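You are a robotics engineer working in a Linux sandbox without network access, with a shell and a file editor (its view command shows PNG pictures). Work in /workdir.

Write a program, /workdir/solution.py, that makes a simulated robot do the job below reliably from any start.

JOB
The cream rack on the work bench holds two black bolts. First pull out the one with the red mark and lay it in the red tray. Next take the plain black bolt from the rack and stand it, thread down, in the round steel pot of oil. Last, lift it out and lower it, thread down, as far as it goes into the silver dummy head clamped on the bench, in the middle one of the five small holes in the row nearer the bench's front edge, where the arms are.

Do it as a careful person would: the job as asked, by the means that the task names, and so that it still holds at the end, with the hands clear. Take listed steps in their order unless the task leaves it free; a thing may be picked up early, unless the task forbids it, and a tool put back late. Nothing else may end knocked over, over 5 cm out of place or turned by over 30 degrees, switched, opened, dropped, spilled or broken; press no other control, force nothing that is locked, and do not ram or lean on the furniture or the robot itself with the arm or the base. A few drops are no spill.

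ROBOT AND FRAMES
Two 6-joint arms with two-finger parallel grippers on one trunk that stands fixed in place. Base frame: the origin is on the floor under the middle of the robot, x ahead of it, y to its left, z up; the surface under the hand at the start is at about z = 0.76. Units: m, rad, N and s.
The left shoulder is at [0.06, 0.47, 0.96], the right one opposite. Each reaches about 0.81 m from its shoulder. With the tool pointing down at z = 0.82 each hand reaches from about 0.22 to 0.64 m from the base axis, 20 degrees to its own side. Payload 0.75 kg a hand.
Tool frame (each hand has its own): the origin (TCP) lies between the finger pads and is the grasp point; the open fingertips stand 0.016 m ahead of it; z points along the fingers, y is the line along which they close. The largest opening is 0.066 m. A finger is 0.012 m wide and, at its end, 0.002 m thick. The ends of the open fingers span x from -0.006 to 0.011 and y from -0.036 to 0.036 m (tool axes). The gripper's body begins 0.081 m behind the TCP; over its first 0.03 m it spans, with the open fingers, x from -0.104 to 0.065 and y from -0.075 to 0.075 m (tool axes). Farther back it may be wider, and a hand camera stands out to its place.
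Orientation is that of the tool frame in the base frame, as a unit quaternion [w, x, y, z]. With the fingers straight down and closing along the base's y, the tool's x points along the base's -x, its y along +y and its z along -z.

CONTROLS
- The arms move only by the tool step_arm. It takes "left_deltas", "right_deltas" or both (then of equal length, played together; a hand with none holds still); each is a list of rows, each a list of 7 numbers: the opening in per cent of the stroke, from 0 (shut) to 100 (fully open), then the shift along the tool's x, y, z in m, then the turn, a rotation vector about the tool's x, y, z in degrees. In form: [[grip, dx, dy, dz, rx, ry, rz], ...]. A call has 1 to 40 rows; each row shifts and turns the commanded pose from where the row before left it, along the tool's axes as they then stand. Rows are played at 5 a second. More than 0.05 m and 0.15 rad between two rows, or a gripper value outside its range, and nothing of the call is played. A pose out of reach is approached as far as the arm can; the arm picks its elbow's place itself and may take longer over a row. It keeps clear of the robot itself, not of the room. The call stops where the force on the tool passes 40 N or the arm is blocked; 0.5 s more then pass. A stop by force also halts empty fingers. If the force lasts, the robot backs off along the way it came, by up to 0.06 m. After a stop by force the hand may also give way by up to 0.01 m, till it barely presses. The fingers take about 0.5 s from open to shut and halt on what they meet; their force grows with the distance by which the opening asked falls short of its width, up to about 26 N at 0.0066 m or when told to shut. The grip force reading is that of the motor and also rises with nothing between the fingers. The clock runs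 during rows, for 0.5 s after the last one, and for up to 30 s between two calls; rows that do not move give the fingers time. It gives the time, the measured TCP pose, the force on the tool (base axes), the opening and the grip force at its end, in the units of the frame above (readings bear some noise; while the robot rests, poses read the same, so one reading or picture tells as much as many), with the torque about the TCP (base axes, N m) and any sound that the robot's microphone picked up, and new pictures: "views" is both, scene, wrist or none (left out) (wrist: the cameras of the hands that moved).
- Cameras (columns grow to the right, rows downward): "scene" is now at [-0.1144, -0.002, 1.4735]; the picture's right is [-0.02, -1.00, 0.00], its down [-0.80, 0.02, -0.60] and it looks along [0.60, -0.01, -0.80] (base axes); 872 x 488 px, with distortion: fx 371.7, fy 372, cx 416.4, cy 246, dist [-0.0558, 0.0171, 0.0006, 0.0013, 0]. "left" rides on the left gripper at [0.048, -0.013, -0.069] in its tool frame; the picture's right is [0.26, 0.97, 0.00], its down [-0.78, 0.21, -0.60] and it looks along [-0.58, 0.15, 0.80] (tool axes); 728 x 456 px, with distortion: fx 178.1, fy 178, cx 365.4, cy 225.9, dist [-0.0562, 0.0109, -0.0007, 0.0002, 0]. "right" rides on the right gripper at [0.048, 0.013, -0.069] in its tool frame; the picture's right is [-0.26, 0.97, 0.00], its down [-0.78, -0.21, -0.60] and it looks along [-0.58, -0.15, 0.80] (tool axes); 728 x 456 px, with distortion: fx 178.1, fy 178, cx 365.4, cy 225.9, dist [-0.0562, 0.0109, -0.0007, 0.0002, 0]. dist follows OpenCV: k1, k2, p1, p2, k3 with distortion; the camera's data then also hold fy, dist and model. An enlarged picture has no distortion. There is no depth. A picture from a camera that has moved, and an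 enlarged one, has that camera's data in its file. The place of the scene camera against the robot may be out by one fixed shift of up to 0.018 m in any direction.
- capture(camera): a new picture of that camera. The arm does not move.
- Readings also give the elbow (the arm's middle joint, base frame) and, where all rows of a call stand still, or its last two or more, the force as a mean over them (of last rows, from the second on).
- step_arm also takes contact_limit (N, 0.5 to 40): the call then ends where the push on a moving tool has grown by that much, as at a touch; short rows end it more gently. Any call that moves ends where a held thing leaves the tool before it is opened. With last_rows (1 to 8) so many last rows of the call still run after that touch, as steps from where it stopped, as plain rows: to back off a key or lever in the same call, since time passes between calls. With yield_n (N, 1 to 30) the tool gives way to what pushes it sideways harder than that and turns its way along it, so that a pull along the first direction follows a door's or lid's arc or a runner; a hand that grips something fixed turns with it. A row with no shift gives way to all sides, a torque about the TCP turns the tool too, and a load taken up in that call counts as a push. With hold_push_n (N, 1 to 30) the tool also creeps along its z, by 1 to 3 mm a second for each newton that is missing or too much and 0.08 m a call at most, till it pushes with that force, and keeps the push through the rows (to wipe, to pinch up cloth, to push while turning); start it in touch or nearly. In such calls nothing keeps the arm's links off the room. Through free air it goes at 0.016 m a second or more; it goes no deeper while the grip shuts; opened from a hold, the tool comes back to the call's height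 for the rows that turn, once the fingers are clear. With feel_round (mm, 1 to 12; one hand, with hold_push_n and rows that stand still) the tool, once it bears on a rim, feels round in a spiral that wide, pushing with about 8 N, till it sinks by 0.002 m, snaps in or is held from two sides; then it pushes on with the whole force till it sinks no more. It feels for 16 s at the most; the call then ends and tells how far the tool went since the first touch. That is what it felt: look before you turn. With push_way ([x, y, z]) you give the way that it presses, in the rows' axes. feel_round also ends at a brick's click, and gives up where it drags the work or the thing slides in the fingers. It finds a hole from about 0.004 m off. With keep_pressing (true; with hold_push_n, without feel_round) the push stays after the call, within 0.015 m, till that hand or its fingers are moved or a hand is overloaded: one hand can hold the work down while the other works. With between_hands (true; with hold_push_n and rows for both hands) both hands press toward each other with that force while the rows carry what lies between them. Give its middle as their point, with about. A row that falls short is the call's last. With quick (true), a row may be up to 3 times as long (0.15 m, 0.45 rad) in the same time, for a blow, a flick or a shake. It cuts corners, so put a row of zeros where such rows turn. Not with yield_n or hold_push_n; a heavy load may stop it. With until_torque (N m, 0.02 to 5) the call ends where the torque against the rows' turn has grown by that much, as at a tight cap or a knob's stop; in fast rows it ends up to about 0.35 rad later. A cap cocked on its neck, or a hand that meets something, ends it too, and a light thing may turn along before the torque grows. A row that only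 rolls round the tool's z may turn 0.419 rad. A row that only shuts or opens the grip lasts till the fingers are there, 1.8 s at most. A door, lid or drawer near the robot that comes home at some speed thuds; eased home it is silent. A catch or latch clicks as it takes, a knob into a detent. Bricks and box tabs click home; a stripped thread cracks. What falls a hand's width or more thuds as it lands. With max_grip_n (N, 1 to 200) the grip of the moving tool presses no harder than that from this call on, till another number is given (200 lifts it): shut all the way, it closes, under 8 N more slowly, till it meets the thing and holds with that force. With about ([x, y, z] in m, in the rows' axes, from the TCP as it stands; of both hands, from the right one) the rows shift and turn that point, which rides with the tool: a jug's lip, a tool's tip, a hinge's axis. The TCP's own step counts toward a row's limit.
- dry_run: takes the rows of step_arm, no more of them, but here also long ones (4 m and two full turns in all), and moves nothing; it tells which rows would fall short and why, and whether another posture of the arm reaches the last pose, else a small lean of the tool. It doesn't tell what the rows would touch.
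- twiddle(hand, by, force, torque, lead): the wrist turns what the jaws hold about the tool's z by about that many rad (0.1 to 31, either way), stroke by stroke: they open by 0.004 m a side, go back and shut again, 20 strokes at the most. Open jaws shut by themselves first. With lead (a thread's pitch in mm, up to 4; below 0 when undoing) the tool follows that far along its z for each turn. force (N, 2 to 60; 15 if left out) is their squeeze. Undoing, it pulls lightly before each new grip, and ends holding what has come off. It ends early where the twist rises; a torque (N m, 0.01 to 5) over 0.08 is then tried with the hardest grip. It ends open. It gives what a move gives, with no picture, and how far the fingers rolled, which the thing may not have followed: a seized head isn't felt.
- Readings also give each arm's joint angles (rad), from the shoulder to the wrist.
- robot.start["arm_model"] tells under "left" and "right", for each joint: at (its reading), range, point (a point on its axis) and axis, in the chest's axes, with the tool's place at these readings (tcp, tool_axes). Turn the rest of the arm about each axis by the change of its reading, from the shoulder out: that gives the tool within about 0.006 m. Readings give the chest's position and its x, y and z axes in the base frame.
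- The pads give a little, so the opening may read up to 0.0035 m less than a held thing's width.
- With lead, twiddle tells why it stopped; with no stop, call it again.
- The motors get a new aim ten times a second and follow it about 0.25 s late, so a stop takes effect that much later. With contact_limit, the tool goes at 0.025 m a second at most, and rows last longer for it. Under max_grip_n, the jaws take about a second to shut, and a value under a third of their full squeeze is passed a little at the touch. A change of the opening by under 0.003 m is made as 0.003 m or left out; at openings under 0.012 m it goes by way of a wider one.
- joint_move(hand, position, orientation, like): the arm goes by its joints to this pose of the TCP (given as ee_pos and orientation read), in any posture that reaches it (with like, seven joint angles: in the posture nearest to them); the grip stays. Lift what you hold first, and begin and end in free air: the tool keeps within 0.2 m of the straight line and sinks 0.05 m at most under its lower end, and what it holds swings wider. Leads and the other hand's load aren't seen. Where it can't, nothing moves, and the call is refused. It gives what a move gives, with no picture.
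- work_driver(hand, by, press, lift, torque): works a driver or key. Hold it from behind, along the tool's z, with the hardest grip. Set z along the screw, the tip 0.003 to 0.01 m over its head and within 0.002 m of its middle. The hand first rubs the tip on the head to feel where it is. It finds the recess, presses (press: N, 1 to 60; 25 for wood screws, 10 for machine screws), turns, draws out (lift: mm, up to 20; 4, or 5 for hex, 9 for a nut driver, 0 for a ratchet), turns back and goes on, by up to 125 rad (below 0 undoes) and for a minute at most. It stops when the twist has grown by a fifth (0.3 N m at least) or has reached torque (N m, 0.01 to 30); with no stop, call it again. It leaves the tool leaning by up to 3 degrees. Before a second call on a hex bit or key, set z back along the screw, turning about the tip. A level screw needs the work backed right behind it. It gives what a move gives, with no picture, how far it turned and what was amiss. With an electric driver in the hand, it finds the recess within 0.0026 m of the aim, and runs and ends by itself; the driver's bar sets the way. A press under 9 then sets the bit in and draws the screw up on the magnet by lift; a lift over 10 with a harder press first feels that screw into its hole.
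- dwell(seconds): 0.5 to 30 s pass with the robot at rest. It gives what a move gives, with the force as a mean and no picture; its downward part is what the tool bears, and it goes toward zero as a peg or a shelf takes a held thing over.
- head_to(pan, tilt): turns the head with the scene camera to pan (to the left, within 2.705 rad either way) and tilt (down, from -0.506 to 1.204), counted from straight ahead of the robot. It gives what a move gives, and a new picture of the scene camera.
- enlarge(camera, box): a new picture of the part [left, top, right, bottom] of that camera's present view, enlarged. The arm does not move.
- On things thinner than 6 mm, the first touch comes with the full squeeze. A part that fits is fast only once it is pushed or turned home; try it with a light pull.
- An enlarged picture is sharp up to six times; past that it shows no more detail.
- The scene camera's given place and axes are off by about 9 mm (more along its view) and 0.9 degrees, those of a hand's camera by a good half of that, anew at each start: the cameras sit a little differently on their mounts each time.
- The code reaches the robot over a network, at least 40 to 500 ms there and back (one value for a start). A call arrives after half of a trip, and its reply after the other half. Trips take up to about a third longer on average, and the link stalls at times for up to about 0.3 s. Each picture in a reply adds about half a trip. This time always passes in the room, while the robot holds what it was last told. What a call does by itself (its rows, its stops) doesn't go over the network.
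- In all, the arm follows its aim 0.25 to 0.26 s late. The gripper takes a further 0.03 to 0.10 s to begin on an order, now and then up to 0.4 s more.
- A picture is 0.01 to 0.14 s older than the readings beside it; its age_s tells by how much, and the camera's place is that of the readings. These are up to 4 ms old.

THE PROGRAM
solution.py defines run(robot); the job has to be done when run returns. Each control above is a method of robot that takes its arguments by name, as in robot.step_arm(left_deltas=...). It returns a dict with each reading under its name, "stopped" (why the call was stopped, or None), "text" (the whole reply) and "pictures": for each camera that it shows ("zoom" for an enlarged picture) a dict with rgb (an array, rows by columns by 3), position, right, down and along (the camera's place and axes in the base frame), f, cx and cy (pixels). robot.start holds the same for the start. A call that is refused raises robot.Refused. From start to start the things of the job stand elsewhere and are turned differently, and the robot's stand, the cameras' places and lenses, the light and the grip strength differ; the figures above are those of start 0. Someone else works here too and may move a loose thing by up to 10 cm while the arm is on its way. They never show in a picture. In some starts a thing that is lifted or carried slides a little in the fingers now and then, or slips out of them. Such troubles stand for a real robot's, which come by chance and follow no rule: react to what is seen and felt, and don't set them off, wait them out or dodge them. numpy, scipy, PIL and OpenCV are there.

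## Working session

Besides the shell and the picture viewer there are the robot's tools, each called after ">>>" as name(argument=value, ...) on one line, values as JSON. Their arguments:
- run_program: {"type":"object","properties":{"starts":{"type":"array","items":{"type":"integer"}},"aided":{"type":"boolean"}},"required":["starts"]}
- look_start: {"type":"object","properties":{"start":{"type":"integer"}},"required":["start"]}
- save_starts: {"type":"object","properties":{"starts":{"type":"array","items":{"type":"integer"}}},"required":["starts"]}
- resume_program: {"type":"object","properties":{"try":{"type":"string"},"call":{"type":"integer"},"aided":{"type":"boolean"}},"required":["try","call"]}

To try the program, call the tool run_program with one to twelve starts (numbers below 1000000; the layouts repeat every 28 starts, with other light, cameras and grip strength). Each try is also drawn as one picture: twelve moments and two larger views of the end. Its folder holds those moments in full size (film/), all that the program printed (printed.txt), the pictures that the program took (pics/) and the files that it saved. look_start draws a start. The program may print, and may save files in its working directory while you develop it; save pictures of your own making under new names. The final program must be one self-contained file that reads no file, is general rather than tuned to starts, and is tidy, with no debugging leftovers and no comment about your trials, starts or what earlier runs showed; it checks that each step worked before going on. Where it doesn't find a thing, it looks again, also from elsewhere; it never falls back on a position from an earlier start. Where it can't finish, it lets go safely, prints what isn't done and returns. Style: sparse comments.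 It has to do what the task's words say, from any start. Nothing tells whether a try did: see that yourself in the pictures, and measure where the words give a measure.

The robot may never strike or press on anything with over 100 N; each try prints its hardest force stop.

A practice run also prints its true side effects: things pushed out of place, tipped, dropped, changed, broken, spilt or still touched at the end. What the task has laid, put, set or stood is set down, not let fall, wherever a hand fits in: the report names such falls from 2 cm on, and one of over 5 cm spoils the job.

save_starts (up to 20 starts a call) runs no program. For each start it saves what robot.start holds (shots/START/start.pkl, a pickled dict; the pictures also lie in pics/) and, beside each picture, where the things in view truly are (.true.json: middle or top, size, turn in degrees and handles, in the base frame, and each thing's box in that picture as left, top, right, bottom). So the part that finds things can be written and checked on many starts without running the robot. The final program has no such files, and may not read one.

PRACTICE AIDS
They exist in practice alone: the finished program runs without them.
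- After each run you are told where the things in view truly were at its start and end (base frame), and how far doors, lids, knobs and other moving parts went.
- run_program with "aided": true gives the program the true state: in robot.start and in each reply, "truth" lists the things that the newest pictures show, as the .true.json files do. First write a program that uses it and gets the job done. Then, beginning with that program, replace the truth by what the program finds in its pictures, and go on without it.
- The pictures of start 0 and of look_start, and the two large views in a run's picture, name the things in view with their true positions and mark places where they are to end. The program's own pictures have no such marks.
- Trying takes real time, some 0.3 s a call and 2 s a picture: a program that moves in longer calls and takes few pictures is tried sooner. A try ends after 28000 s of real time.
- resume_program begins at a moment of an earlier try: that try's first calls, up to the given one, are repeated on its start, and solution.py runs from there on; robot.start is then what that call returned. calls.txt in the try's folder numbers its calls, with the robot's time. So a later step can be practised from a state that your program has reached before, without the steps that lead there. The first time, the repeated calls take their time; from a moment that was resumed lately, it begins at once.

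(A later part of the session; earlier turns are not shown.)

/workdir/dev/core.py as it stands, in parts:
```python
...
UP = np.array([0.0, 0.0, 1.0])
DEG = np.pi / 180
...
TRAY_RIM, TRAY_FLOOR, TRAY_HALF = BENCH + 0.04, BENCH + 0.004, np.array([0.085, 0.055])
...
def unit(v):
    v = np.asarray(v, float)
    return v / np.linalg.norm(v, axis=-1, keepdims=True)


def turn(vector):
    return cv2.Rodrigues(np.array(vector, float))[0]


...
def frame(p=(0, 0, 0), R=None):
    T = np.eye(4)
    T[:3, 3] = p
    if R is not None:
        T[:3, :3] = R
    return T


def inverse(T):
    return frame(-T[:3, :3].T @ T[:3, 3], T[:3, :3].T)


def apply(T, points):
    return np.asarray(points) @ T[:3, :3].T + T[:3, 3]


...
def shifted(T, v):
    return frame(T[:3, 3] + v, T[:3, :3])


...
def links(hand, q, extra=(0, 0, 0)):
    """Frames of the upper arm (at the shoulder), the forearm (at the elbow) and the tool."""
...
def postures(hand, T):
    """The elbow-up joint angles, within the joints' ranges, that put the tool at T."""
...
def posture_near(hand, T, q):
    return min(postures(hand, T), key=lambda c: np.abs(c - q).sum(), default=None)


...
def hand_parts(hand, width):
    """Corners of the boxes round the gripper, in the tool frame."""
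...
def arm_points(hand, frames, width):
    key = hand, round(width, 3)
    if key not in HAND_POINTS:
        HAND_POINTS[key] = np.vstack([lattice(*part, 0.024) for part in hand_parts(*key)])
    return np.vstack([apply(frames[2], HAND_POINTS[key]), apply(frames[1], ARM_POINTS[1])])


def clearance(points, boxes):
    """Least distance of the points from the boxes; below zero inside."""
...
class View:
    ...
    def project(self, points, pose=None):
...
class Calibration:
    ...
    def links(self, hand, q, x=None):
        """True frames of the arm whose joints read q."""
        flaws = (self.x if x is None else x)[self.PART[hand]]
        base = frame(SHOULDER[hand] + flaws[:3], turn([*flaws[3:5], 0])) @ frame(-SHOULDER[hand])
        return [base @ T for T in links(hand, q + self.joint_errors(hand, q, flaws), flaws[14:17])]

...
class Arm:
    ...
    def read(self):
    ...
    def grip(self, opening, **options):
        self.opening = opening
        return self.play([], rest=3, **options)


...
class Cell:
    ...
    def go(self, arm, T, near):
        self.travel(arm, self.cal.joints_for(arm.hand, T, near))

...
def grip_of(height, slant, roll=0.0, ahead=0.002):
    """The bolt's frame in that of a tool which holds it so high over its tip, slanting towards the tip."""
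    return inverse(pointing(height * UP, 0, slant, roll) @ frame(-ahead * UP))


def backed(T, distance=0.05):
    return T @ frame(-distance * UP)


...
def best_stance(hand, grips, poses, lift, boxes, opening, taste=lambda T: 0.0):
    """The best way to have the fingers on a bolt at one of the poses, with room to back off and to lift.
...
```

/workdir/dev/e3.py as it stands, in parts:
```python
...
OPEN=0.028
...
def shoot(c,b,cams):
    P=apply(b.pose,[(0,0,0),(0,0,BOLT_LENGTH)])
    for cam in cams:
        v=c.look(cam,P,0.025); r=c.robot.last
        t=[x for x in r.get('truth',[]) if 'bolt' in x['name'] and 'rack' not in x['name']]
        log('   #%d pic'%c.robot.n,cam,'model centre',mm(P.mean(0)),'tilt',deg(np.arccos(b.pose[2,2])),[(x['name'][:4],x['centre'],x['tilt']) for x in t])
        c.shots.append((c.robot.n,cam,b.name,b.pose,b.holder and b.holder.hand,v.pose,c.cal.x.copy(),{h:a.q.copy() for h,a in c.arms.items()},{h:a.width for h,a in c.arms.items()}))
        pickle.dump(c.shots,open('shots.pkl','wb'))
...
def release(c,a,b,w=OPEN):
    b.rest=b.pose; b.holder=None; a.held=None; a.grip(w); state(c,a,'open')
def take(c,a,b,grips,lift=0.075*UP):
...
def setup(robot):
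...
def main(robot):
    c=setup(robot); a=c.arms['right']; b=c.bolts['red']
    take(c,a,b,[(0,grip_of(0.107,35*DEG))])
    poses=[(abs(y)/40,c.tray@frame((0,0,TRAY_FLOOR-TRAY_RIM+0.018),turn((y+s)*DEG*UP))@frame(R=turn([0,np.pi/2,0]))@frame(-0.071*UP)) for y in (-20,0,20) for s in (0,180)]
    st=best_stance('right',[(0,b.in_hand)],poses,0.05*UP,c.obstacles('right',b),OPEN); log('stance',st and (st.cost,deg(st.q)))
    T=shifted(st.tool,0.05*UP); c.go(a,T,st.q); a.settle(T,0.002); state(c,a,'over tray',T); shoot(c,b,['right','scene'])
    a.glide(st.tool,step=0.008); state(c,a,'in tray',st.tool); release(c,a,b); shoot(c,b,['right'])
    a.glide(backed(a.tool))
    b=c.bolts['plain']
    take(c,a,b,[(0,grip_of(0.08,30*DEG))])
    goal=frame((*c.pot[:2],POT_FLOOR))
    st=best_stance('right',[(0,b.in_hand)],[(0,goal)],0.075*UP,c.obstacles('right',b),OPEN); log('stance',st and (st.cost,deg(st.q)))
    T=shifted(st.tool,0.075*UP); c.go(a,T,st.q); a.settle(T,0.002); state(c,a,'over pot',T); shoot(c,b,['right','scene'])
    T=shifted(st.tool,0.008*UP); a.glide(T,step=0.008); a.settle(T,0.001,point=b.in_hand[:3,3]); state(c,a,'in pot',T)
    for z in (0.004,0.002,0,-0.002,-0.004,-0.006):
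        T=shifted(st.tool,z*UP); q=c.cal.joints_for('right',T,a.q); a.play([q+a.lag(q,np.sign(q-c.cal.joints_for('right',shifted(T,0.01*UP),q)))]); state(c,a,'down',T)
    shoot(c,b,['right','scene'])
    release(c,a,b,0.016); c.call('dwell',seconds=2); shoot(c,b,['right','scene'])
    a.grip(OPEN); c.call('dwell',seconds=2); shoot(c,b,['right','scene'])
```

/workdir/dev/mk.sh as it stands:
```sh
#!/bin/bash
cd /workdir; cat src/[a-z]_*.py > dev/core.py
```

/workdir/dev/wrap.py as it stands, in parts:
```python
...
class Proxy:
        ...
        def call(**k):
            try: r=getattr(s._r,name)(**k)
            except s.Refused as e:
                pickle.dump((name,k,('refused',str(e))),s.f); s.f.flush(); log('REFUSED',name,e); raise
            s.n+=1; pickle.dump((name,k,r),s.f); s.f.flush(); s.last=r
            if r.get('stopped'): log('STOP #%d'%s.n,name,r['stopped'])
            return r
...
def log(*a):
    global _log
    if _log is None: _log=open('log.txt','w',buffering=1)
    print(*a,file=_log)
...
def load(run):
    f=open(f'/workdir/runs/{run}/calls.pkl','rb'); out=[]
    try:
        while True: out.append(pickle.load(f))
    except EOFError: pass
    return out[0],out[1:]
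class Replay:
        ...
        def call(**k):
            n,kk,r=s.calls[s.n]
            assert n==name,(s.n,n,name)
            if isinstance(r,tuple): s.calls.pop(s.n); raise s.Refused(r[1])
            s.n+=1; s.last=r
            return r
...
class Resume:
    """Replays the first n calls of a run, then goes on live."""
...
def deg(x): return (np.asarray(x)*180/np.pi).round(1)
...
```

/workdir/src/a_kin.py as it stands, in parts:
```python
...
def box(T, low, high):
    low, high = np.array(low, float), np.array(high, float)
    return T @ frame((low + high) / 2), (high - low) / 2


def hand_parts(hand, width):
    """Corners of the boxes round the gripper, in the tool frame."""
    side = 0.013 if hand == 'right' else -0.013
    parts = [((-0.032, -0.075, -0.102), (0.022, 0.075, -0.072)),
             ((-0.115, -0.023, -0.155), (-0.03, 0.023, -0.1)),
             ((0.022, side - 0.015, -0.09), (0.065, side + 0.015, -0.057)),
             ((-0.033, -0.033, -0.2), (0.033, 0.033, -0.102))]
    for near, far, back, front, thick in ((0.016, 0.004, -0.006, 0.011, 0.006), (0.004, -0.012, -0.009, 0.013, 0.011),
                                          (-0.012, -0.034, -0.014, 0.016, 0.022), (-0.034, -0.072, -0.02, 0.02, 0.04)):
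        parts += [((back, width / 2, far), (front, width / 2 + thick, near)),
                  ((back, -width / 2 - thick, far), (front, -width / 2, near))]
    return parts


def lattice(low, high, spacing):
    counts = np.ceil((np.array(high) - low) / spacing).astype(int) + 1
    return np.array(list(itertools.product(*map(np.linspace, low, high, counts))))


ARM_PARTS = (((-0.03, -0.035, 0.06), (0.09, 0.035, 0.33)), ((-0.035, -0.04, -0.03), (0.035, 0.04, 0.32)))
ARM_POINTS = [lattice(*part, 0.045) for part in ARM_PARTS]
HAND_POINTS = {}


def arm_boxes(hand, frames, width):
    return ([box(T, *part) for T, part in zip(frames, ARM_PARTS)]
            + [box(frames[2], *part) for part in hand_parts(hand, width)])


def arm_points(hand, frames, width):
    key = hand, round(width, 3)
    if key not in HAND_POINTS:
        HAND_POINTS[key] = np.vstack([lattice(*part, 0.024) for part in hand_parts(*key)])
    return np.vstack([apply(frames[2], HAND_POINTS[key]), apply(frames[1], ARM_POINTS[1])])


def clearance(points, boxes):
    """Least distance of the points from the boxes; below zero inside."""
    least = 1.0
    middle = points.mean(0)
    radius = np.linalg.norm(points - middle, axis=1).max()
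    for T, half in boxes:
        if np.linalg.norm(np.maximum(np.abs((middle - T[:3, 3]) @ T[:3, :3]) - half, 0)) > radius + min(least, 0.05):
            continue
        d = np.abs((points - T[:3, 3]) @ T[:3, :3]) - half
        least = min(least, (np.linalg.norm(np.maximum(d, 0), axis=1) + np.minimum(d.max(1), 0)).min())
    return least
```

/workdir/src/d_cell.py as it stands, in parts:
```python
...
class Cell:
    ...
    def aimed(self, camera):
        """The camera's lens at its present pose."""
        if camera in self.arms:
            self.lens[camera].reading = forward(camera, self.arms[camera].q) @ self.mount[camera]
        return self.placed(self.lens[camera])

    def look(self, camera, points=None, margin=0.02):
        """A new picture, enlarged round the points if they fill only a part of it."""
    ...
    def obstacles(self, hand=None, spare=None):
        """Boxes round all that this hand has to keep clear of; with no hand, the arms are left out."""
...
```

```bash
cd /workdir; cat runs/008_start0/log.txt; ls runs/008_start0/pics/*.png | tail -6; cat > dev/mont.py <<'E'
import sys
from PIL import Image
import glob
def mont(run,ns,cols=2,out='/workdir/tmp/m.png',size=(728,456)):
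    import json
    ims=[]
    for n in ns:
        f=glob.glob(f'/workdir/runs/{run}/pics/{int(n):03d}_*.png')[0]
        im=Image.open(f).convert('RGB')
        if im.size[0]<800: im=im.rotate(180)
        ims.append(im.resize(size))
    w,h=size; m=Image.new('RGB',(cols*w,-(-len(ims)//cols)*h))
    for i,im in enumerate(ims): m.paste(im,((i%cols)*w,(i//cols)*h))
    m.save(out)
if __name__=='__main__': mont(sys.argv[1],sys.argv[2:])
E
```

```text
[ 0.6299  0.0444  0.8741 -0.0038  0.5987 -0.2906  0.82   -0.0044]
stance 2.1322081989740744 [  4.7  24.5 112.5 -86.8 -35.5  56.2]
#45 before right tcp [ 521.  -345.4  903.5] q [  1.  16. 119. -94. -40.  61.] F [ 3.1 -1.2  4.6] w 0.0281 0.1 ('miss', array([-0.2, -0.5,  0.7]), array([-0.1, -0.1, -0.1]))
   #46 pic right model centre [ 548.7 -312.3  837. ] tilt 0.0 [('red-', [0.55, -0.312, 0.837], 0), ('head', [0.5, -0.268, 0.837], 0)]
   #47 pic scene model centre [ 548.7 -312.3  837. ] tilt 0.0 [('red-', [0.55, -0.312, 0.837], 0), ('head', [0.5, -0.268, 0.837], 0)]
#48 at right tcp [ 548. -314.  874.] q [  6.  24. 113. -88. -37.  58.] F [-12.7  -1.6   5.1] w 0.0281 0.0 ('miss', array([ 0.4, -0.4, -0.1]), array([-0.2, -0.1, -0.2]))
#48 settled right tcp [ 548. -314.  874.] q [  6.  24. 113. -88. -37.  58.] F [-12.7  -1.6   5.1] w 0.0281 0.0 ('miss', array([ 0.4, -0.4, -0.1]), array([-0.2, -0.1, -0.2]))
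   #49 pic right model centre [ 548.7 -312.3  837. ] tilt 0.0 [('red-', [0.55, -0.312, 0.837], 0), ('head', [0.5, -0.268, 0.837], 0)]
#50 shut right tcp [ 548.8 -313.8  874.5] q [  6.  24. 113. -88. -37.  58.] F [-8.  -1.3  4.3] w 0.0087 25.8 
#51 lifted right tcp [ 548.5 -315.2  948.7] q [   6.   15.  110. -106.  -38.   80.] F [ -0.5   1.2 -11.4] w 0.0087 25.6 ('miss', array([-0.2, -1.5, -0.7]), array([-0.4,  0.1, -0.1]))
   #52 pic right model centre [ 548.4 -314.   911.2] tilt 0.4 [('red-', [0.55, -0.314, 0.911], 0), ('head', [0.5, -0.268, 0.837], 0)]
   #53 pic scene model centre [ 548.4 -314.   911.2] tilt 0.4 [('red-', [0.551, -0.314, 0.911], 0), ('head', [0.5, -0.268, 0.837], 0)]
stance None
runs/008_start0/pics/045_left.png
runs/008_start0/pics/054_zoom.png
runs/008_start0/pics/055_zoom.png
runs/008_start0/pics/058_zoom.png
runs/008_start0/pics/061_zoom.png
runs/008_start0/pics/062_zoom.png
```

```bash
cd /workdir; tail -12 runs/008_start0/calls.txt; cat > dev/mont.py <<'E'
import sys
sys.path.insert(0,'/workdir/dev')
from PIL import Image, ImageDraw
import wrap, numpy as np
def grid(ims,cols=2,out='/workdir/tmp/m.png',size=(728,456),labels=None):
    w,h=size; m=Image.new('RGB',(cols*w,-(-len(ims)//cols)*h))
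    for i,im in enumerate(ims):
        im=Image.fromarray(im)
        if im.size[0]<800 and im.size[1]==456: im=im.rotate(180)
        im=im.resize(size,Image.LANCZOS)
        if labels: ImageDraw.Draw(im).text((4,4),str(labels[i]),fill=(255,255,0))
        m.paste(im,((i%cols)*w,(i//cols)*h))
    m.save(out)
def pic(calls,n): return list(calls[int(n)-1][2]['pictures'].values())[0]
if __name__=='__main__':
    s,calls=wrap.load(sys.argv[1]); calls=[c for c in calls if isinstance(c[2],dict)]
    ns=sys.argv[2:]
    grid([np.asarray(pic(calls,n)['rgb']) for n in ns],labels=ns,cols=2 if len(ns)<7 else 3,size=(728,456) if len(ns)<7 else (560,350))
E
python3 dev/mont.py 008_start0 46 47 49 52 53
```

```text
42 48.9 s step_arm
43 51.2 s joint_move
44 53.4 s joint_move
45 54.6 s joint_move
46 54.8 s enlarge
47 55.1 s enlarge
48 57.0 s step_arm
49 57.2 s enlarge
50 58.8 s step_arm
51 61.7 s step_arm
52 61.9 s enlarge
53 62.1 s enlarge
```

View /workdir/tmp/m.png

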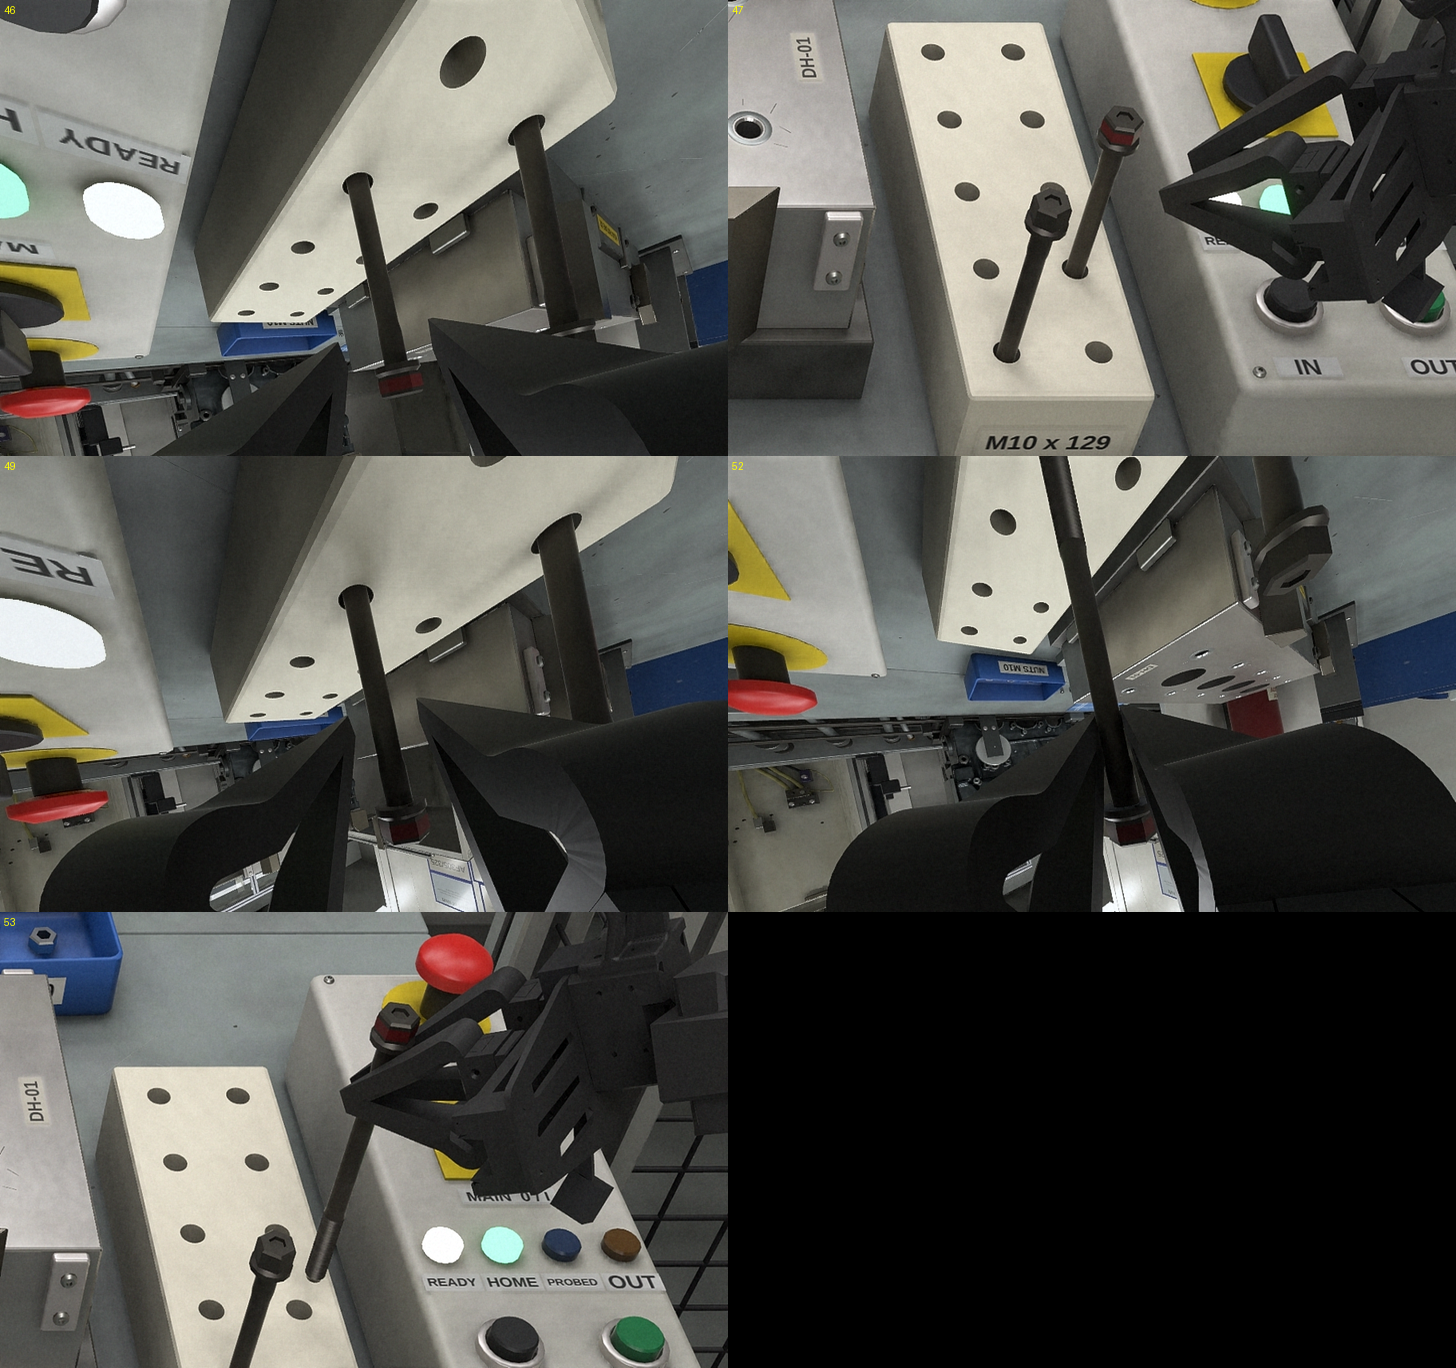

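```bash
cd /workdir/tmp; cat > t4.py <<'E'
import sys; sys.path.insert(0,'/workdir/dev')
from e3 import *
r=Replay('008_start0')
c=setup(r); a=c.arms['right']; b=c.bolts['red']
take(c,a,b,[(0,grip_of(0.107,35*DEG))])
print(b.in_hand, grip_of(0.107,35*DEG))
ob=c.obstacles('right',b)
for y in (-20,0,20,160,180,200):
    pose=c.tray@frame((0,0,TRAY_FLOOR-TRAY_RIM+0.018),turn(y*DEG*UP))@frame(R=turn([0,np.pi/2,0]))@frame(-0.071*UP)
    for az in range(0,360,10):
        T=pose@frame(R=turn(az*DEG*UP))@inverse(b.in_hand)
        for q in postures('right',T):
            if T[2,2]>-0.6: continue
            out=[]
            for E in (T,backed(T),shifted(T,0.05*UP)):
                w=posture_near('right',E,q)
                if w is None: out.append(None); continue
                P=arm_points('right',links('right',w),OPEN)
                cl=[clearance(P,[o]) for o in ob]; i=int(np.argmin(cl)); out.append((i,round(cl[i],3),round(w[4]/DEG)))
            print(y,az,deg(q).round(),out)
E
python3 t4.py | sed 's/np.float64//g'
```

```text
[[-0.3685 -0.4381 -0.8199  0.0884]
 [-0.7628  0.6467 -0.0027  0.0013]
 [ 0.5314  0.6244 -0.5725  0.063 ]
 [ 0.      0.      0.      1.    ]] [[-0.5736  0.     -0.8192  0.0876]
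 [ 0.      1.      0.      0.    ]
 [ 0.8192  0.     -0.5736  0.0634]
 [ 0.      0.      0.      1.    ]]
-20 280 [ 47.  62.  52.  43.  84. 107.] [(16, (-0.006), 84), (16, (0.001), 91), (16, (0.02), 87)]
-20 280 [  47.   62.   52. -137.  -84.  -73.] [(16, (-0.006), -84), (16, (0.001), -91), (16, (0.02), -87)]
-20 290 [48. 55. 64. 42. 72. 99.] [(16, (-0.007), 72), (16, (0.006), 77), (16, (0.028), 76)]
-20 290 [  48.   55.   64. -138.  -72.  -81.] [(16, (-0.007), -72), (16, (0.006), -77), (16, (0.028), -76)]
-20 300 [49. 49. 74. 43. 60. 91.] [(16, (-0.007), 60), (16, (0.011), 65), (15, (0.027), 64)]
-20 300 [  49.   49.   74. -137.  -60.  -89.] [(16, (-0.007), -60), (16, (0.011), -65), (15, (0.027), -64)]
-20 310 [50. 45. 83. 46. 48. 82.] [(15, (-0.003), 48), (15, (0.013), 52), (15, (0.026), 52)]
-20 310 [  50.   45.   83. -134.  -48.  -98.] [(15, (-0.003), -48), (15, (0.013), -52), (15, (0.026), -52)]
-20 320 [52. 41. 91. 53. 36. 70.] [(15, (-0.005), 36), (15, (0.007), 39), (15, (0.024), 40)]
-20 320 [  52.   41.   91. -127.  -36. -110.] [(15, (-0.005), -36), (15, (0.007), -39), (15, (0.024), -40)]
-20 330 [53. 39. 98. 68. 26. 50.] [(19, (-0.006), 26), (15, (0.003), 28), (20, (0.02), 29)]
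-20 330 [  53.   39.   98. -112.  -26. -130.] [(19, (-0.006), -26), (15, (0.003), -28), (20, (0.02), -29)]
-20 340 [ 55.  38. 104.  99.  19.  15.] [(20, (-0.011), 19), (15, (-0.002), 21), (20, (0.015), 19)]
-20 340 [  55.   38.  104.  -81.  -19. -165.] [(20, (-0.011), -19), (15, (-0.002), -21), (20, (0.015), -19)]
-20 350 [ 56.  38. 109. 137.  22. -27.] [(19, (-0.012), 22), (22, (-0.008), 23), (20, (0.01), 18)]
-20 350 [ 56.  38. 109. -43. -22. 153.] [(19, (-0.012), -22), (22, (-0.008), -23), (20, (0.01), 18)]
0 300 [49. 61. 51. 36. 80. 84.] [(17, (-0.004), 80), (6, (-0.009), 87), (6, (0.017), 84)]
0 300 [  49.   61.   51. -144.  -80.  -96.] [(17, (-0.004), -80), (6, (-0.009), -87), (6, (0.017), -84)]
0 310 [49. 54. 65. 39. 67. 74.] [(17, (-0.001), 67), (6, (0.002), 72), (6, (0.024), 71)]
0 310 [  49.   54.   65. -141.  -67. -106.] [(17, (-0.001), -67), (6, (0.002), -72), (6, (0.024), -71)]
0 320 [49. 49. 76. 44. 55. 62.] [(15, (-0.006), 55), (6, (0.014), 59), (15, (0.032), 59)]
0 320 [  49.   49.   76. -136.  -55. -118.] [(15, (-0.006), -55), (6, (0.014), -59), (15, (0.032), -59)]
0 330 [49. 45. 85. 54. 44. 46.] [(15, (-0.007), 44), (16, (0.011), 48), (15, (0.027), 48)]
0 330 [  49.   45.   85. -126.  -44. -134.] [(15, (-0.007), -44), (16, (0.011), -48), (15, (0.027), -48)]
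0 340 [49. 43. 92. 70. 37. 25.] [(18, (-0.006), 37), (21, (-0.004), 40), (15, (0.02), 39)]
0 340 [  49.   43.   92. -110.  -37. -155.] [(18, (-0.006), -37), (21, (-0.004), -40), (15, (0.02), -39)]
0 350 [49. 42. 99. 92. 34. -1.] [(18, (-0.007), 34), (21, (-0.01), 36), (15, (0.01), 34)]
20 320 [49. 60. 53. 37. 75. 56.] [(16, (-0.006), 75), (6, (-0.008), 81), (6, (0.011), 79)]
20 320 [  49.   60.   53. -143.  -75. -124.] [(16, (-0.006), -75), (6, (-0.008), -81), (6, (0.011), -79)]
20 330 [48. 55. 65. 45. 64. 42.] [(16, (-0.006), 64), (6, (-0.009), 69), (6, (0.014), 68)]
20 330 [  48.   55.   65. -135.  -64. -138.] [(16, (-0.006), -64), (6, (-0.009), -69), (6, (0.014), -68)]
20 340 [47. 52. 74. 55. 56. 26.] [(16, (-0.007), 56), (6, (-0.009), 60), (6, (0.011), 59)]
20 340 [  47.   52.   74. -125.  -56. -154.] [(16, (-0.007), -56), (6, (-0.009), -60), (6, (0.011), -59)]
20 350 [46. 50. 81. 68. 52.  8.] [(18, (-0.007), 51), (6, (-0.01), 55), (16, (0.01), 54)]
180 270 [ 84.  58.  65. -58.  65. -11.] [(1, (-0.043), 65), (1, (-0.038), 70), (1, (-0.017), 68)]
180 280 [ 82.  60.  57. -49.  70. -26.] [(1, (-0.042), 70), (1, (-0.019), 75), (1, (-0.004), 74)]
180 280 [ 82.  60.  57. 131. -70. 154.] [(1, (-0.042), -70), (1, (-0.019), -75), (1, (-0.004), -74)]
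180 290 [ 81.  64.  46. -40.  79. -40.] [(1, (-0.041), 79), (1, (-0.006), 85), (1, (0.005), 83)]
180 290 [ 81.  64.  46. 140. -79. 140.] [(1, (-0.041), -79), (1, (-0.006), -85), (1, (0.005), -83)]
200 270 [ 83.  47.  87. -75.  46.  -6.] [(1, (-0.054), 46), (1, (-0.038), 49), (1, (-0.011), 47)]
200 280 [ 82.  48.  81. -60.  49. -26.] [(1, (-0.049), 49), (1, (-0.019), 53), (1, (-0.004), 52)]
200 280 [ 82.  48.  81. 120. -49. 154.] [(1, (-0.049), -49), (1, (-0.019), -53), (1, (-0.004), -52)]
200 290 [ 81.  51.  72. -48.  57. -43.] [(1, (-0.045), 57), (1, (-0.006), 61), (1, (0.005), 61)]
200 290 [ 81.  51.  72. 132. -57. 137.] [(1, (-0.045), -57), (1, (-0.006), -61), (1, (0.005), -61)]
200 300 [ 80.  56.  61. -40.  68. -57.] [(1, (-0.04), 68), (1, (-0.001), 73), (1, (0.01), 72)]
200 300 [ 80.  56.  61. 140. -68. 123.] [(1, (-0.04), -68), (1, (-0.001), -73), (1, (0.01), -72)]
200 310 [ 80.  63.  47. -35.  81. -69.] [(1, (-0.036), 81), (1, (0.005), 88), (1, (0.014), 85)]
200 310 [ 80.  63.  47. 145. -81. 111.] [(1, (-0.036), -81), (1, (0.005), -88), (1, (0.014), -85)]
```

```bash
cd /workdir; cat > dev/e4.py <<'E'
from e3 import *
def main(robot):
    c=setup(robot); a=c.arms['right']; out=[]
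    a.grip(OPEN)
    eye=c.aimed('scene').eye
    p=np.array([0.42,0.0,1.0]); d=unit(p-[0,0.04,0]-eye); z=unit(np.array([0,1,0])-d*d[1])
    for y in (-d,np.cross(z,d),np.cross(d,z)):
        T=frame(p,np.column_stack([np.cross(y,z),y,z])); q=min(postures('right',T),key=strain,default=None)
        log(q is not None and deg(q))
        if q is None or abs(q[5])>2.6: continue
        c.go(a,T,q); c.call('dwell',seconds=1)
        for P in ([(0,0,0.016),(0,0,-0.08)],[(0,0,0.016),(-0.1,0,-0.22),(0.06,0,-0.2),(0,0.07,-0.1),(0,-0.07,-0.1)]):
            v=c.look('scene',apply(a.tool,P),0.03); out.append((v,a.tool,a.width)); pickle.dump(out,open('hand.pkl','wb'))
E
cat > solution.py <<'E'
import sys; sys.path.insert(0,'/workdir/dev')
import wrap, e4
def run(robot): e4.main(wrap.Proxy(wrap.Resume(robot,'008_start0',41)))
E
sed -n 36,43p runs/008_start0/calls.txt
```

```text
36 40.5 s capture
37 43.0 s joint_move
38 44.4 s dwell
39 44.6 s capture
40 46.1 s joint_move
41 47.4 s joint_move
42 48.9 s step_arm
43 51.2 s joint_move
```

>>> resume_program(try="008_start0", call=41)

```text
start 0: the program ran to its end; ended at 71 s after 16 calls; force stops 0; side effects: none; picture: runs/009_start0/film.png
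truly, at the start (base frame, m): red-marked reject bolt middle [0.55, -0.312, 0.837], turned 48.0 degrees; reject tray top [0.302, 0.04, 0.764], turned -42.0 degrees; head bolt middle [0.5, -0.268, 0.837], turned -90.0 degrees; steel oil pot middle [0.335, -0.163, 0.79], turned -160.0 degrees; black run-in button middle [0.515, -0.402, 0.836], slid to -0.0 (shut 0.0, open 0.004); green run-out button middle [0.515, -0.462, 0.836], slid to -0.0 (shut 0.0, open 0.004); red parts tray middle [0.302, 0.04, 0.78], turned -42.0 degrees; bolt rack middle [0.6, -0.29, 0.79], turned -90.0 degrees; main switch middle [0.655, -0.432, 0.844], turned to 90.0 degrees (shut 0.0, open 90.0); dummy head on the bench middle [0.63, 0.033, 0.843], turned -90.0 degrees; probe tool zero button middle [0.518, 0.403, 1.016], slid to -0.0 (shut 0.0, open 0.004)
truly, at the end (base frame, m): red-marked reject bolt middle [0.55, -0.312, 0.837], turned 48.0 degrees; reject tray top [0.302, 0.04, 0.764], turned -42.0 degrees; head bolt middle [0.5, -0.268, 0.837], turned -90.0 degrees; steel oil pot middle [0.335, -0.163, 0.79], turned -160.0 degrees; probe tool zero button middle [0.518, 0.403, 1.016], slid to -0.0 (shut 0.0, open 0.004); probe tool slide switch middle [0.518, 0.447, 1.016], slid to 0.0 (shut 0.0, open 0.012); red parts tray middle [0.302, 0.04, 0.78], turned -42.0 degrees; dummy head on the bench middle [0.63, 0.033, 0.843], turned -90.0 degrees; multi-probe tool middle [0.531, 0.535, 0.973], turned -90.0 degrees; right seat foot middle [0.52, 0.391, 0.89], slid to -0.0 (shut 0.0, open 0.003); fourth probe middle [0.52, 0.439, 0.845], slid to -0.0 (shut 0.0, open 0.014); third probe middle [0.52, 0.535, 0.845], slid to -0.0 (shut 0.0, open 0.014); second probe middle [0.52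, 0.631, 0.845], slid to -0.0 (shut 0.0, open 0.014); bolt rack middle [0.6, -0.29, 0.79], turned -90.0 degrees; left seat foot middle [0.52, 0.679, 0.89], slid to -0.0 (shut 0.0, open 0.003); black run-in button middle [0.515, -0.402, 0.836], slid to -0.0 (shut 0.0, open 0.004)
truly, parts that move: black run-in button slides from 0 (shut) to 4 (open) mm: -0 at the start, -0 to -0 on the way, -0 at the end; green run-out button slides from 0 (shut) to 4 (open) mm: -0 at the start, -0 to -0 on the way, -0 at the end; main switch turns from 0 (shut) to 90 (open) degrees: 90 at the start, 90 to 90 on the way, 90 at the end; probe tool zero button slides from 0 (shut) to 4 (open) mm: -0 at the start, -0 to -0 on the way, -0 at the end; probe tool slide switch slides from 0 (shut) to 12 (open) mm: 0 at the start, 0 to 0 on the way, 0 at the end; right seat foot slides from 0 (shut) to 3 (open) mm: -0 at the start, -0 to -0 on the way, -0 at the end; fourth probe slides from 0 (shut) to 14 (open) mm: -0 at the start, -0 to -0 on the way, -0 at the end; third probe slides from 0 (shut) to 14 (open) mm: -0 at the start, -0 to -0 on the way, -0 at the end
```

```bash
cd /workdir; tail -4 runs/009_start0/log.txt; head -3 runs/009_start0/calls.txt; cat > tmp/t5.py <<'E'
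import sys; sys.path.insert(0,'/workdir/dev')
from e3 import *
out=pickle.load(open('runs/009_start0/hand.pkl','rb'))
ims=[]
for i,(v,T,w) in enumerate(out[:4]):
    near=i%2==0
    k=7000 if near else 2600
    z0=0.03 
    W,H=900,640
    zz=z0-np.arange(W)/k; aa=(np.arange(H)-H/2)/k+(0 if near or i>1 else -0.02)
    Z,A=np.meshgrid(zz,aa)
    P=np.stack([A,0*A,Z],-1) if i<2 else np.stack([0*A,A,Z],-1)
    uv=v.project(apply(T,P)).astype(np.float32)
    im=cv2.remap(v.rgb,uv[...,0],uv[...,1],cv2.INTER_CUBIC)
    im=(255*(im/255.)**0.6).astype(np.uint8)
    st=0.01 if near else 0.02
    for z in np.arange(-0.3,0.031,st):
        u=int(round((z0-z)*k)); cv2.line(im,(u,0),(u,12),(255,255,0)); cv2.putText(im,'%d'%round(z*1000),(u-12,26),0,0.4,(255,255,0))
        for x in np.arange(-0.14,0.14,st):
            cv2.circle(im,(u,int(round((x-aa[0])*k))),1,(0,255,255),-1)
    for x in np.arange(-0.14,0.14,st):
        cv2.putText(im,'%d'%round(x*1000),(2,int(round((x-aa[0])*k))+4),0,0.4,(255,255,0))
    for lo,hi in hand_parts('right',w):
        j=0 if i<2 else 1
        cv2.rectangle(im,(int((z0-lo[2])*k),int((lo[j]-aa[0])*k)),(int((z0-hi[2])*k),int((hi[j]-aa[0])*k)),(255,0,0))
    ims.append(im)
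cv2.imwrite('tmp/m.png',np.vstack([np.hstack(ims[:2]),np.hstack(ims[2:4])])[...,::-1])
E
python3 tmp/t5.py
```

```text
[ 0.6299  0.0444  0.8741 -0.0038  0.5987 -0.2906  0.82   -0.0044]
[ 37.7  30.3  96.6 -65.  -56.9  88.7]
[ 37.7  30.3  96.6 -65.  -56.9  -1.3]
[ 37.7  30.3  96.6 115.   56.9  -1.3]
1 1.3 s joint_move
2 3.5 s joint_move
3 4.7 s head_to
```

View /workdir/tmp/m.png

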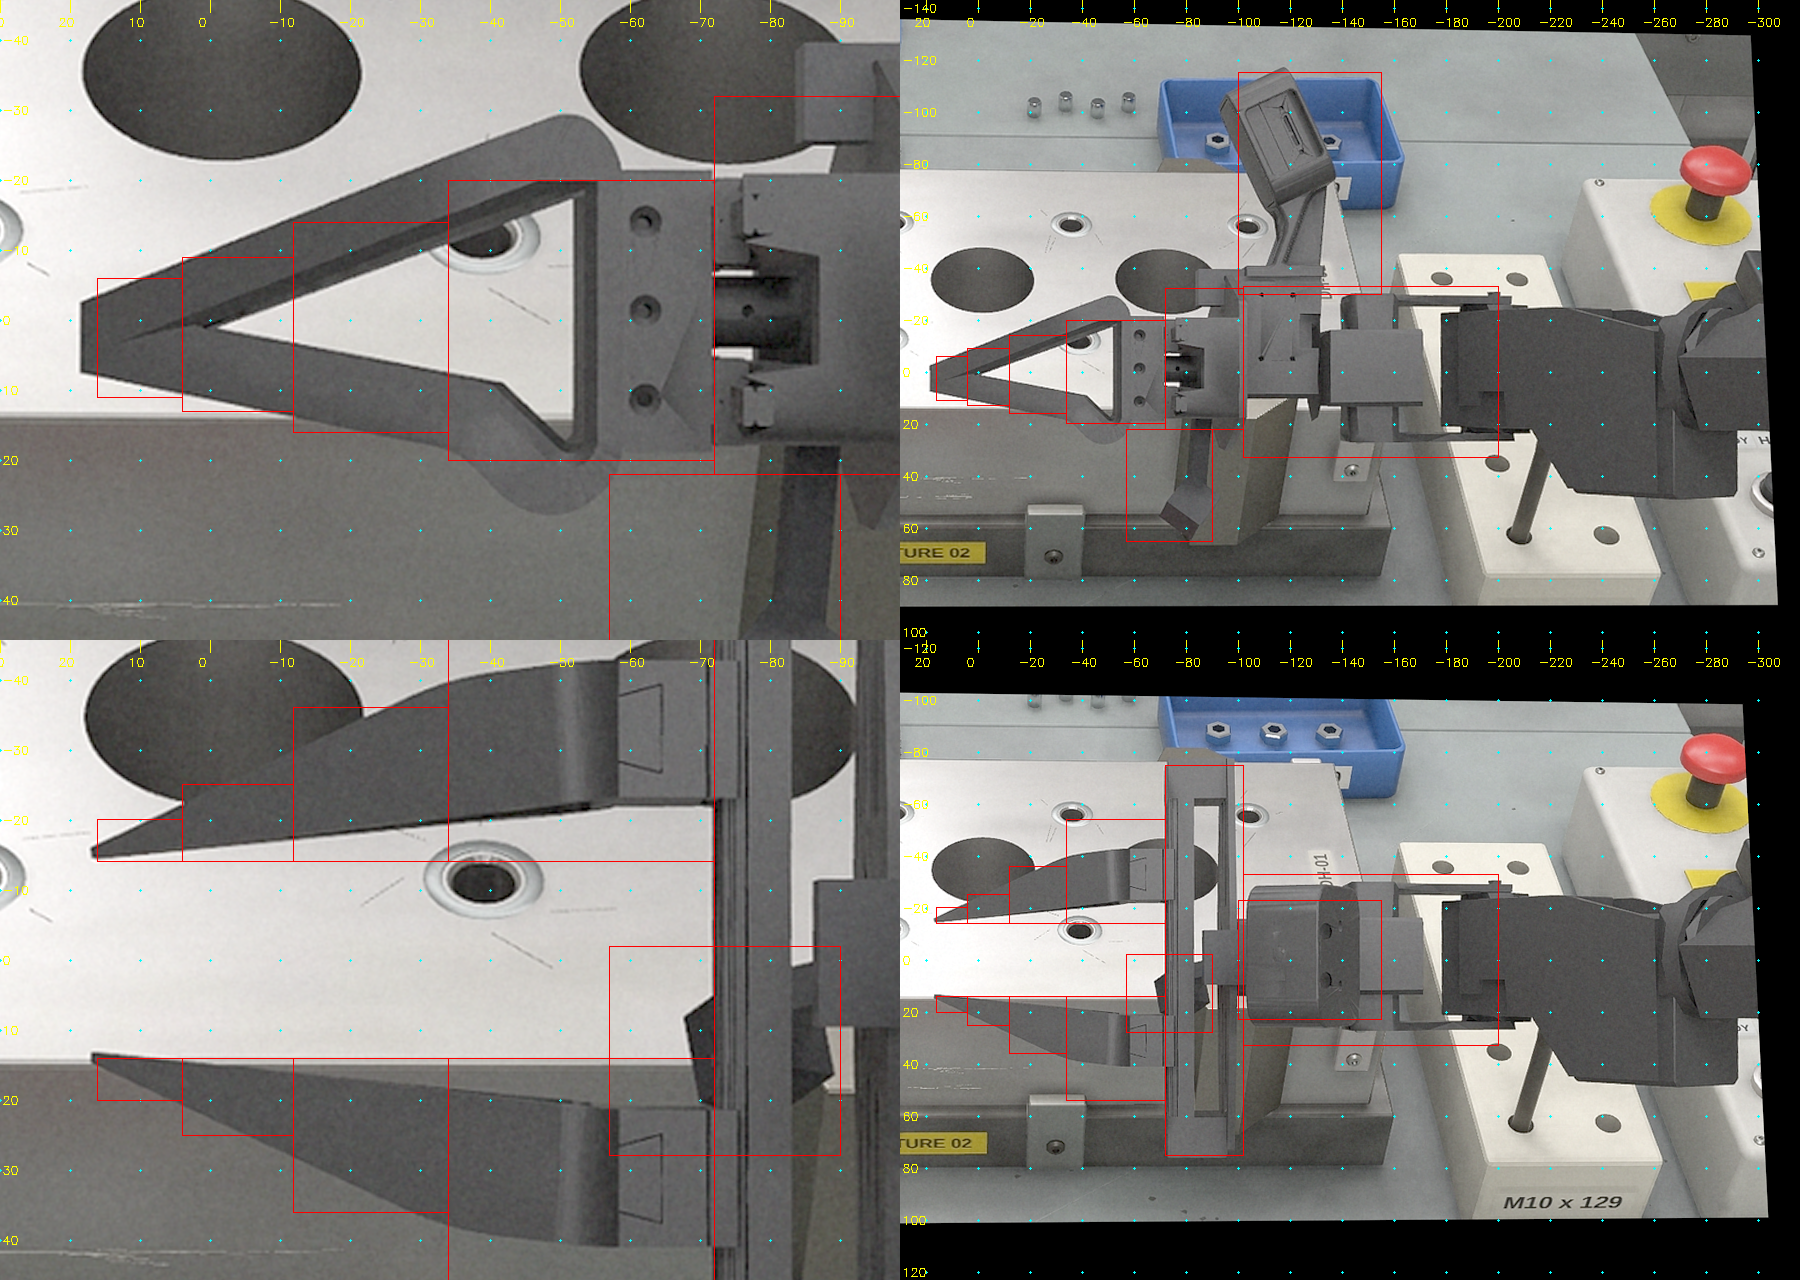

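```bash
cd /workdir; python3 - <<'E'
s=open('/workdir/src/a_kin.py').read()
a=s.index("def hand_parts"); b=s.index("def clearance")
s=s[:a]+'''def lattice(low, high, spacing):
    counts = np.ceil((np.array(high) - low) / spacing).astype(int) + 1
    return np.array(list(itertools.product(*map(np.linspace, low, high, counts))))


# Sections through a finger: z, least x, greatest x, thickness.
FINGER = np.array([(17, -3, 8, 1), (5, -8, 10, 7), (-8, -13, 13, 13), (-21, -18, 16, 19), (-35, -23, 19, 25),
                   (-50, -29, 27, 28), (-61, -26, 25, 28), (-72, -22, 22, 28)]) / 1000
ARM_PARTS = (((-0.03, -0.035, 0.06), (0.09, 0.035, 0.33)), ((-0.035, -0.04, -0.03), (0.035, 0.04, 0.32)))
FOREARM_POINTS = lattice(*ARM_PARTS[1], 0.045)


def palm_parts(hand):
    side = 0.013 if hand == 'right' else -0.013
    return [((-0.026, -0.077, -0.102), (0.022, 0.077, -0.071)), ((-0.117, -0.03, -0.14), (-0.03, 0.03, -0.093)),
            ((0.022, side - 0.013, -0.09), (0.066, side + 0.013, -0.066)), ((-0.04, -0.035, -0.2), (0.033, 0.035, -0.102))]


def hand_boxes(hand, T, width):
    parts = palm_parts(hand)
    for pair in zip(FINGER, FINGER[1:]):
        (far, back, _, _), (near, _, front, thick) = np.min(pair, 0), np.max(pair, 0)
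        parts += [((back, width / 2, far), (front, width / 2 + thick, near)),
                  ((back, -width / 2 - thick, far), (front, -width / 2, near))]
    return [box(T, *part) for part in parts]


def arm_boxes(hand, frames, width):
    return [box(T, *part) for T, part in zip(frames, ARM_PARTS)] + hand_boxes(hand, frames[2], width)


@functools.cache
def hand_points(hand, millimetres):
    half = millimetres / 2000
    fingers = [lattice((back, half, z), (front, half + thick, z), 0.015) for z, back, front, thick in FINGER]
    return np.vstack([*fingers, *(f * [1, -1, 1] for f in fingers), *(lattice(*part, 0.02) for part in palm_parts(hand))])


def arm_points(hand, frames, width):
    return np.vstack([apply(frames[2], hand_points(hand, round(1000 * width))), apply(frames[1], FOREARM_POINTS)])


'''+s[b:]
open('/workdir/src/a_kin.py','w').write(s)
s=open('/workdir/dev/e3.py').read()
a=s.index("    poses=[(abs(y)"); b=s.index("    st=best_stance('right',[(0,b.in_hand)],poses")
s=s[:a]+"    poses=tray_poses(c)\n"+s[b:]
s=s.replace("poses,0.05*UP,c.obstacles('right',b),OPEN)","poses,0.05*UP,c.obstacles('right',b),0.016)")
s=s.replace("release(c,a,b); shoot(c,b,['right'])","release(c,a,b,0.018); shoot(c,b,['right'])")
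s=s.replace("def main(robot):","""def tray_poses(c):
    return [(abs(y)/40,c.tray@frame((0,0,TRAY_FLOOR-TRAY_RIM+0.007),turn((y+s)*DEG*UP))@frame((-0.075,0,0),turn([0,84*DEG,0]))) for y in (-20,-10,0,10,20) for s in (0,180)]
def main(robot):""")
open('/workdir/dev/e3.py','w').write(s)
E
dev/mk.sh; cd tmp; cat > t4.py <<'E'
import sys; sys.path.insert(0,'/workdir/dev')
from e3 import *
r=Replay('008_start0')
try: main(r)
except IndexError as e: print(e,r.n)
E
python3 t4.py; tail -3 log.txt; cd ..; cat > solution.py <<'E'
import sys; sys.path.insert(0,'/workdir/dev')
import wrap, e3
def run(robot): e3.main(wrap.Proxy(wrap.Resume(robot,'008_start0',41)))
E
```

```text
[ 0.6299  0.0444  0.8741 -0.0038  0.5987 -0.2906  0.82   -0.0044]
stance 1.1905304945952035 [  8.2  22.2 116.8 -70.6 -27.   49. ]Traceback (most recent call last):
  File "/workdir/tmp/t4.py", line 4, in <module>
    try: main(r)
         ~~~~^^^
  File "/workdir/dev/e3.py", line 44, in main
    take(c,a,b,[(0,grip_of(0.107,35*DEG))])
    ~~~~^^^^^^^^^^^^^^^^^^^^^^^^^^^^^^^^^^^
  File "/workdir/dev/e3.py", line 21, in take
    a.grip(OPEN); c.go(a,backed(st.tool),st.q); a.settle(backed(st.tool),0.002); state(c,a,'before',backed(st.tool))
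                                                ~~~~~~~~^^^^^^^^^^^^^^^^^^^^^^^
  File "/workdir/dev/core.py", line 599, in settle
    if self.play([goal + self.lag(goal, way)]):
       ~~~~~~~~~^^^^^^^^^^^^^^^^^^^^^^^^^^^^^^
  File "/workdir/dev/core.py", line 556, in play
    stop = self.cell.call('step_arm', views='none', **{self.hand + '_deltas': rows[first:first + 40]}, **options)
  File "/workdir/dev/core.py", line 630, in call
    self.reply = getattr(self.robot, control)(**arguments)
                 ~~~~~~~~~~~~~~~~~~~~~~~~~~~~^^^^^^^^^^^^^
  File "/workdir/dev/wrap.py", line 34, in call
    assert n==name,(s.n,n,name)
           ^^^^^^^
AssertionError: (45, 'enlarge', 'step_arm')
```

>>> resume_program(try="008_start0", call=41, aided=true)

```text
start 0: the program crashed; ended at 67 s after 14 calls; force stops 0; side effects: reject bolt is still touched; picture: runs/010_start0/film.png
truly, at the start (base frame, m): red-marked reject bolt middle [0.55, -0.312, 0.837], turned 48.0 degrees; reject tray top [0.302, 0.04, 0.764], turned -42.0 degrees; head bolt middle [0.5, -0.268, 0.837], turned -90.0 degrees; steel oil pot middle [0.335, -0.163, 0.79], turned -160.0 degrees; black run-in button middle [0.515, -0.402, 0.836], slid to -0.0 (shut 0.0, open 0.004); green run-out button middle [0.515, -0.462, 0.836], slid to -0.0 (shut 0.0, open 0.004); red parts tray middle [0.302, 0.04, 0.78], turned -42.0 degrees; bolt rack middle [0.6, -0.29, 0.79], turned -90.0 degrees; main switch middle [0.655, -0.432, 0.844], turned to 90.0 degrees (shut 0.0, open 90.0); dummy head on the bench middle [0.63, 0.033, 0.843], turned -90.0 degrees; probe tool zero button middle [0.518, 0.403, 1.016], slid to -0.0 (shut 0.0, open 0.004)
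truly, at the end (base frame, m): red-marked reject bolt middle [0.55, -0.308, 1.033], turned 50.0 degrees; reject tray top [0.302, 0.04, 0.764], turned -42.0 degrees; head bolt middle [0.5, -0.268, 0.837], turned -90.0 degrees; steel oil pot middle [0.335, -0.163, 0.79], turned -160.0 degrees; probe tool zero button middle [0.518, 0.403, 1.016], slid to -0.0 (shut 0.0, open 0.004); probe tool slide switch middle [0.518, 0.447, 1.016], slid to 0.0 (shut 0.0, open 0.012); black run-in button middle [0.515, -0.402, 0.836], slid to -0.0 (shut 0.0, open 0.004); main switch middle [0.655, -0.432, 0.844], turned to 90.0 degrees (shut 0.0, open 90.0); green run-out button middle [0.515, -0.462, 0.836], slid to -0.0 (shut 0.0, open 0.004); bolt rack middle [0.6, -0.29, 0.79], turned -90.0 degrees; multi-probe tool middle [0.531, 0.535, 0.973], turned -90.0 degrees; right seat foot middle [0.52, 0.391, 0.89], slid to -0.0 (shut 0.0, open 0.003); red emergency stop button middle [0.75, -0.432, 0.857], slid to 0.0 (shut 0.0, open 0.008); fourth probe middle [0.52, 0.439, 0.845], slid to -0.0 (shut 0.0, open 0.014); fifth probe middle [0.52, 0.343, 0.845], slid to -0.0 (shut 0.0, open 0.014); third probe middle [0.52, 0.535, 0.845], slid to -0.0 (shut 0.0, open 0.014)
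truly, parts that move: black run-in button slides from 0 (shut) to 4 (open) mm: -0 at the start, -0 to -0 on the way, -0 at the end; green run-out button slides from 0 (shut) to 4 (open) mm: -0 at the start, -0 to -0 on the way, -0 at the end; main switch turns from 0 (shut) to 90 (open) degrees: 90 at the start, 90 to 90 on the way, 90 at the end; probe tool zero button slides from 0 (shut) to 4 (open) mm: -0 at the start, -0 to -0 on the way, -0 at the end; right seat foot slides from 0 (shut) to 3 (open) mm: -0 at the start, -0 to -0 on the way, -0 at the end; fourth probe slides from 0 (shut) to 14 (open) mm: -0 at the start, -0 to -0 on the way, -0 at the end; fifth probe slides from 0 (shut) to 14 (open) mm: -0 at the start, -0 to -0 on the way, -0 at the end; third probe slides from 0 (shut) to 14 (open) mm: -0 at the start, -0 to -0 on the way, -0 at the end
Traceback (most recent call last):
  File "solution.py", line 3, in run
    def run(robot): e3.main(wrap.Proxy(wrap.Resume(robot,'008_start0',41)))
                    ~~~~~~~^^^^^^^^^^^^^^^^^^^^^^^^^^^^^^^^^^^^^^^^^^^^^^^^
  File "/workdir/dev/e3.py", line 47, in main
    T=shifted(st.tool,0.05*UP); c.go(a,T,st.q); a.settle(T,0.002); state(c,a,'over tray',T); shoot(c,b,['right','scene'])
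                                ~~~~^^^^^^^^^^
  File "/workdir/dev/core.py", line 716, in go
    self.travel(arm, self.cal.joints_for(arm.hand, T, near))
    ~~~~~~~~~~~^^^^^^^^^^^^^^^^^^^^^^^^^^^^^^^^^^^^^^^^^^^^^
  File "/workdir/dev/core.py", line 712, in travel
    if arm.swing(start + (stop - start) * k / parts):
       ~~~~~~~~~^^^^^^^^^^^^^^^^^^^^^^^^^^^^^^^^^^^^
  File "/workdir/dev/core.py", line 569, in swing
    stop = self.cell.call('joint_move', hand=self.hand, position=T[:3, 3].tolist(),
  File "/workdir/dev/core.py", line 630, in call
    self.reply = getattr(self.robot, control)(**arguments)
                 ~~~~~~~~~~~~~~~~~~~~~~~~~~~~^^^^^^^^^^^^^
  File "/workdir/dev/wrap.py", line 8, in call
    try: r=getattr(s._r,name)(**k)
           ~~~~~~~~~~~~~~~~~~^^^^^
Refused: it found no way there; nothing moved
```

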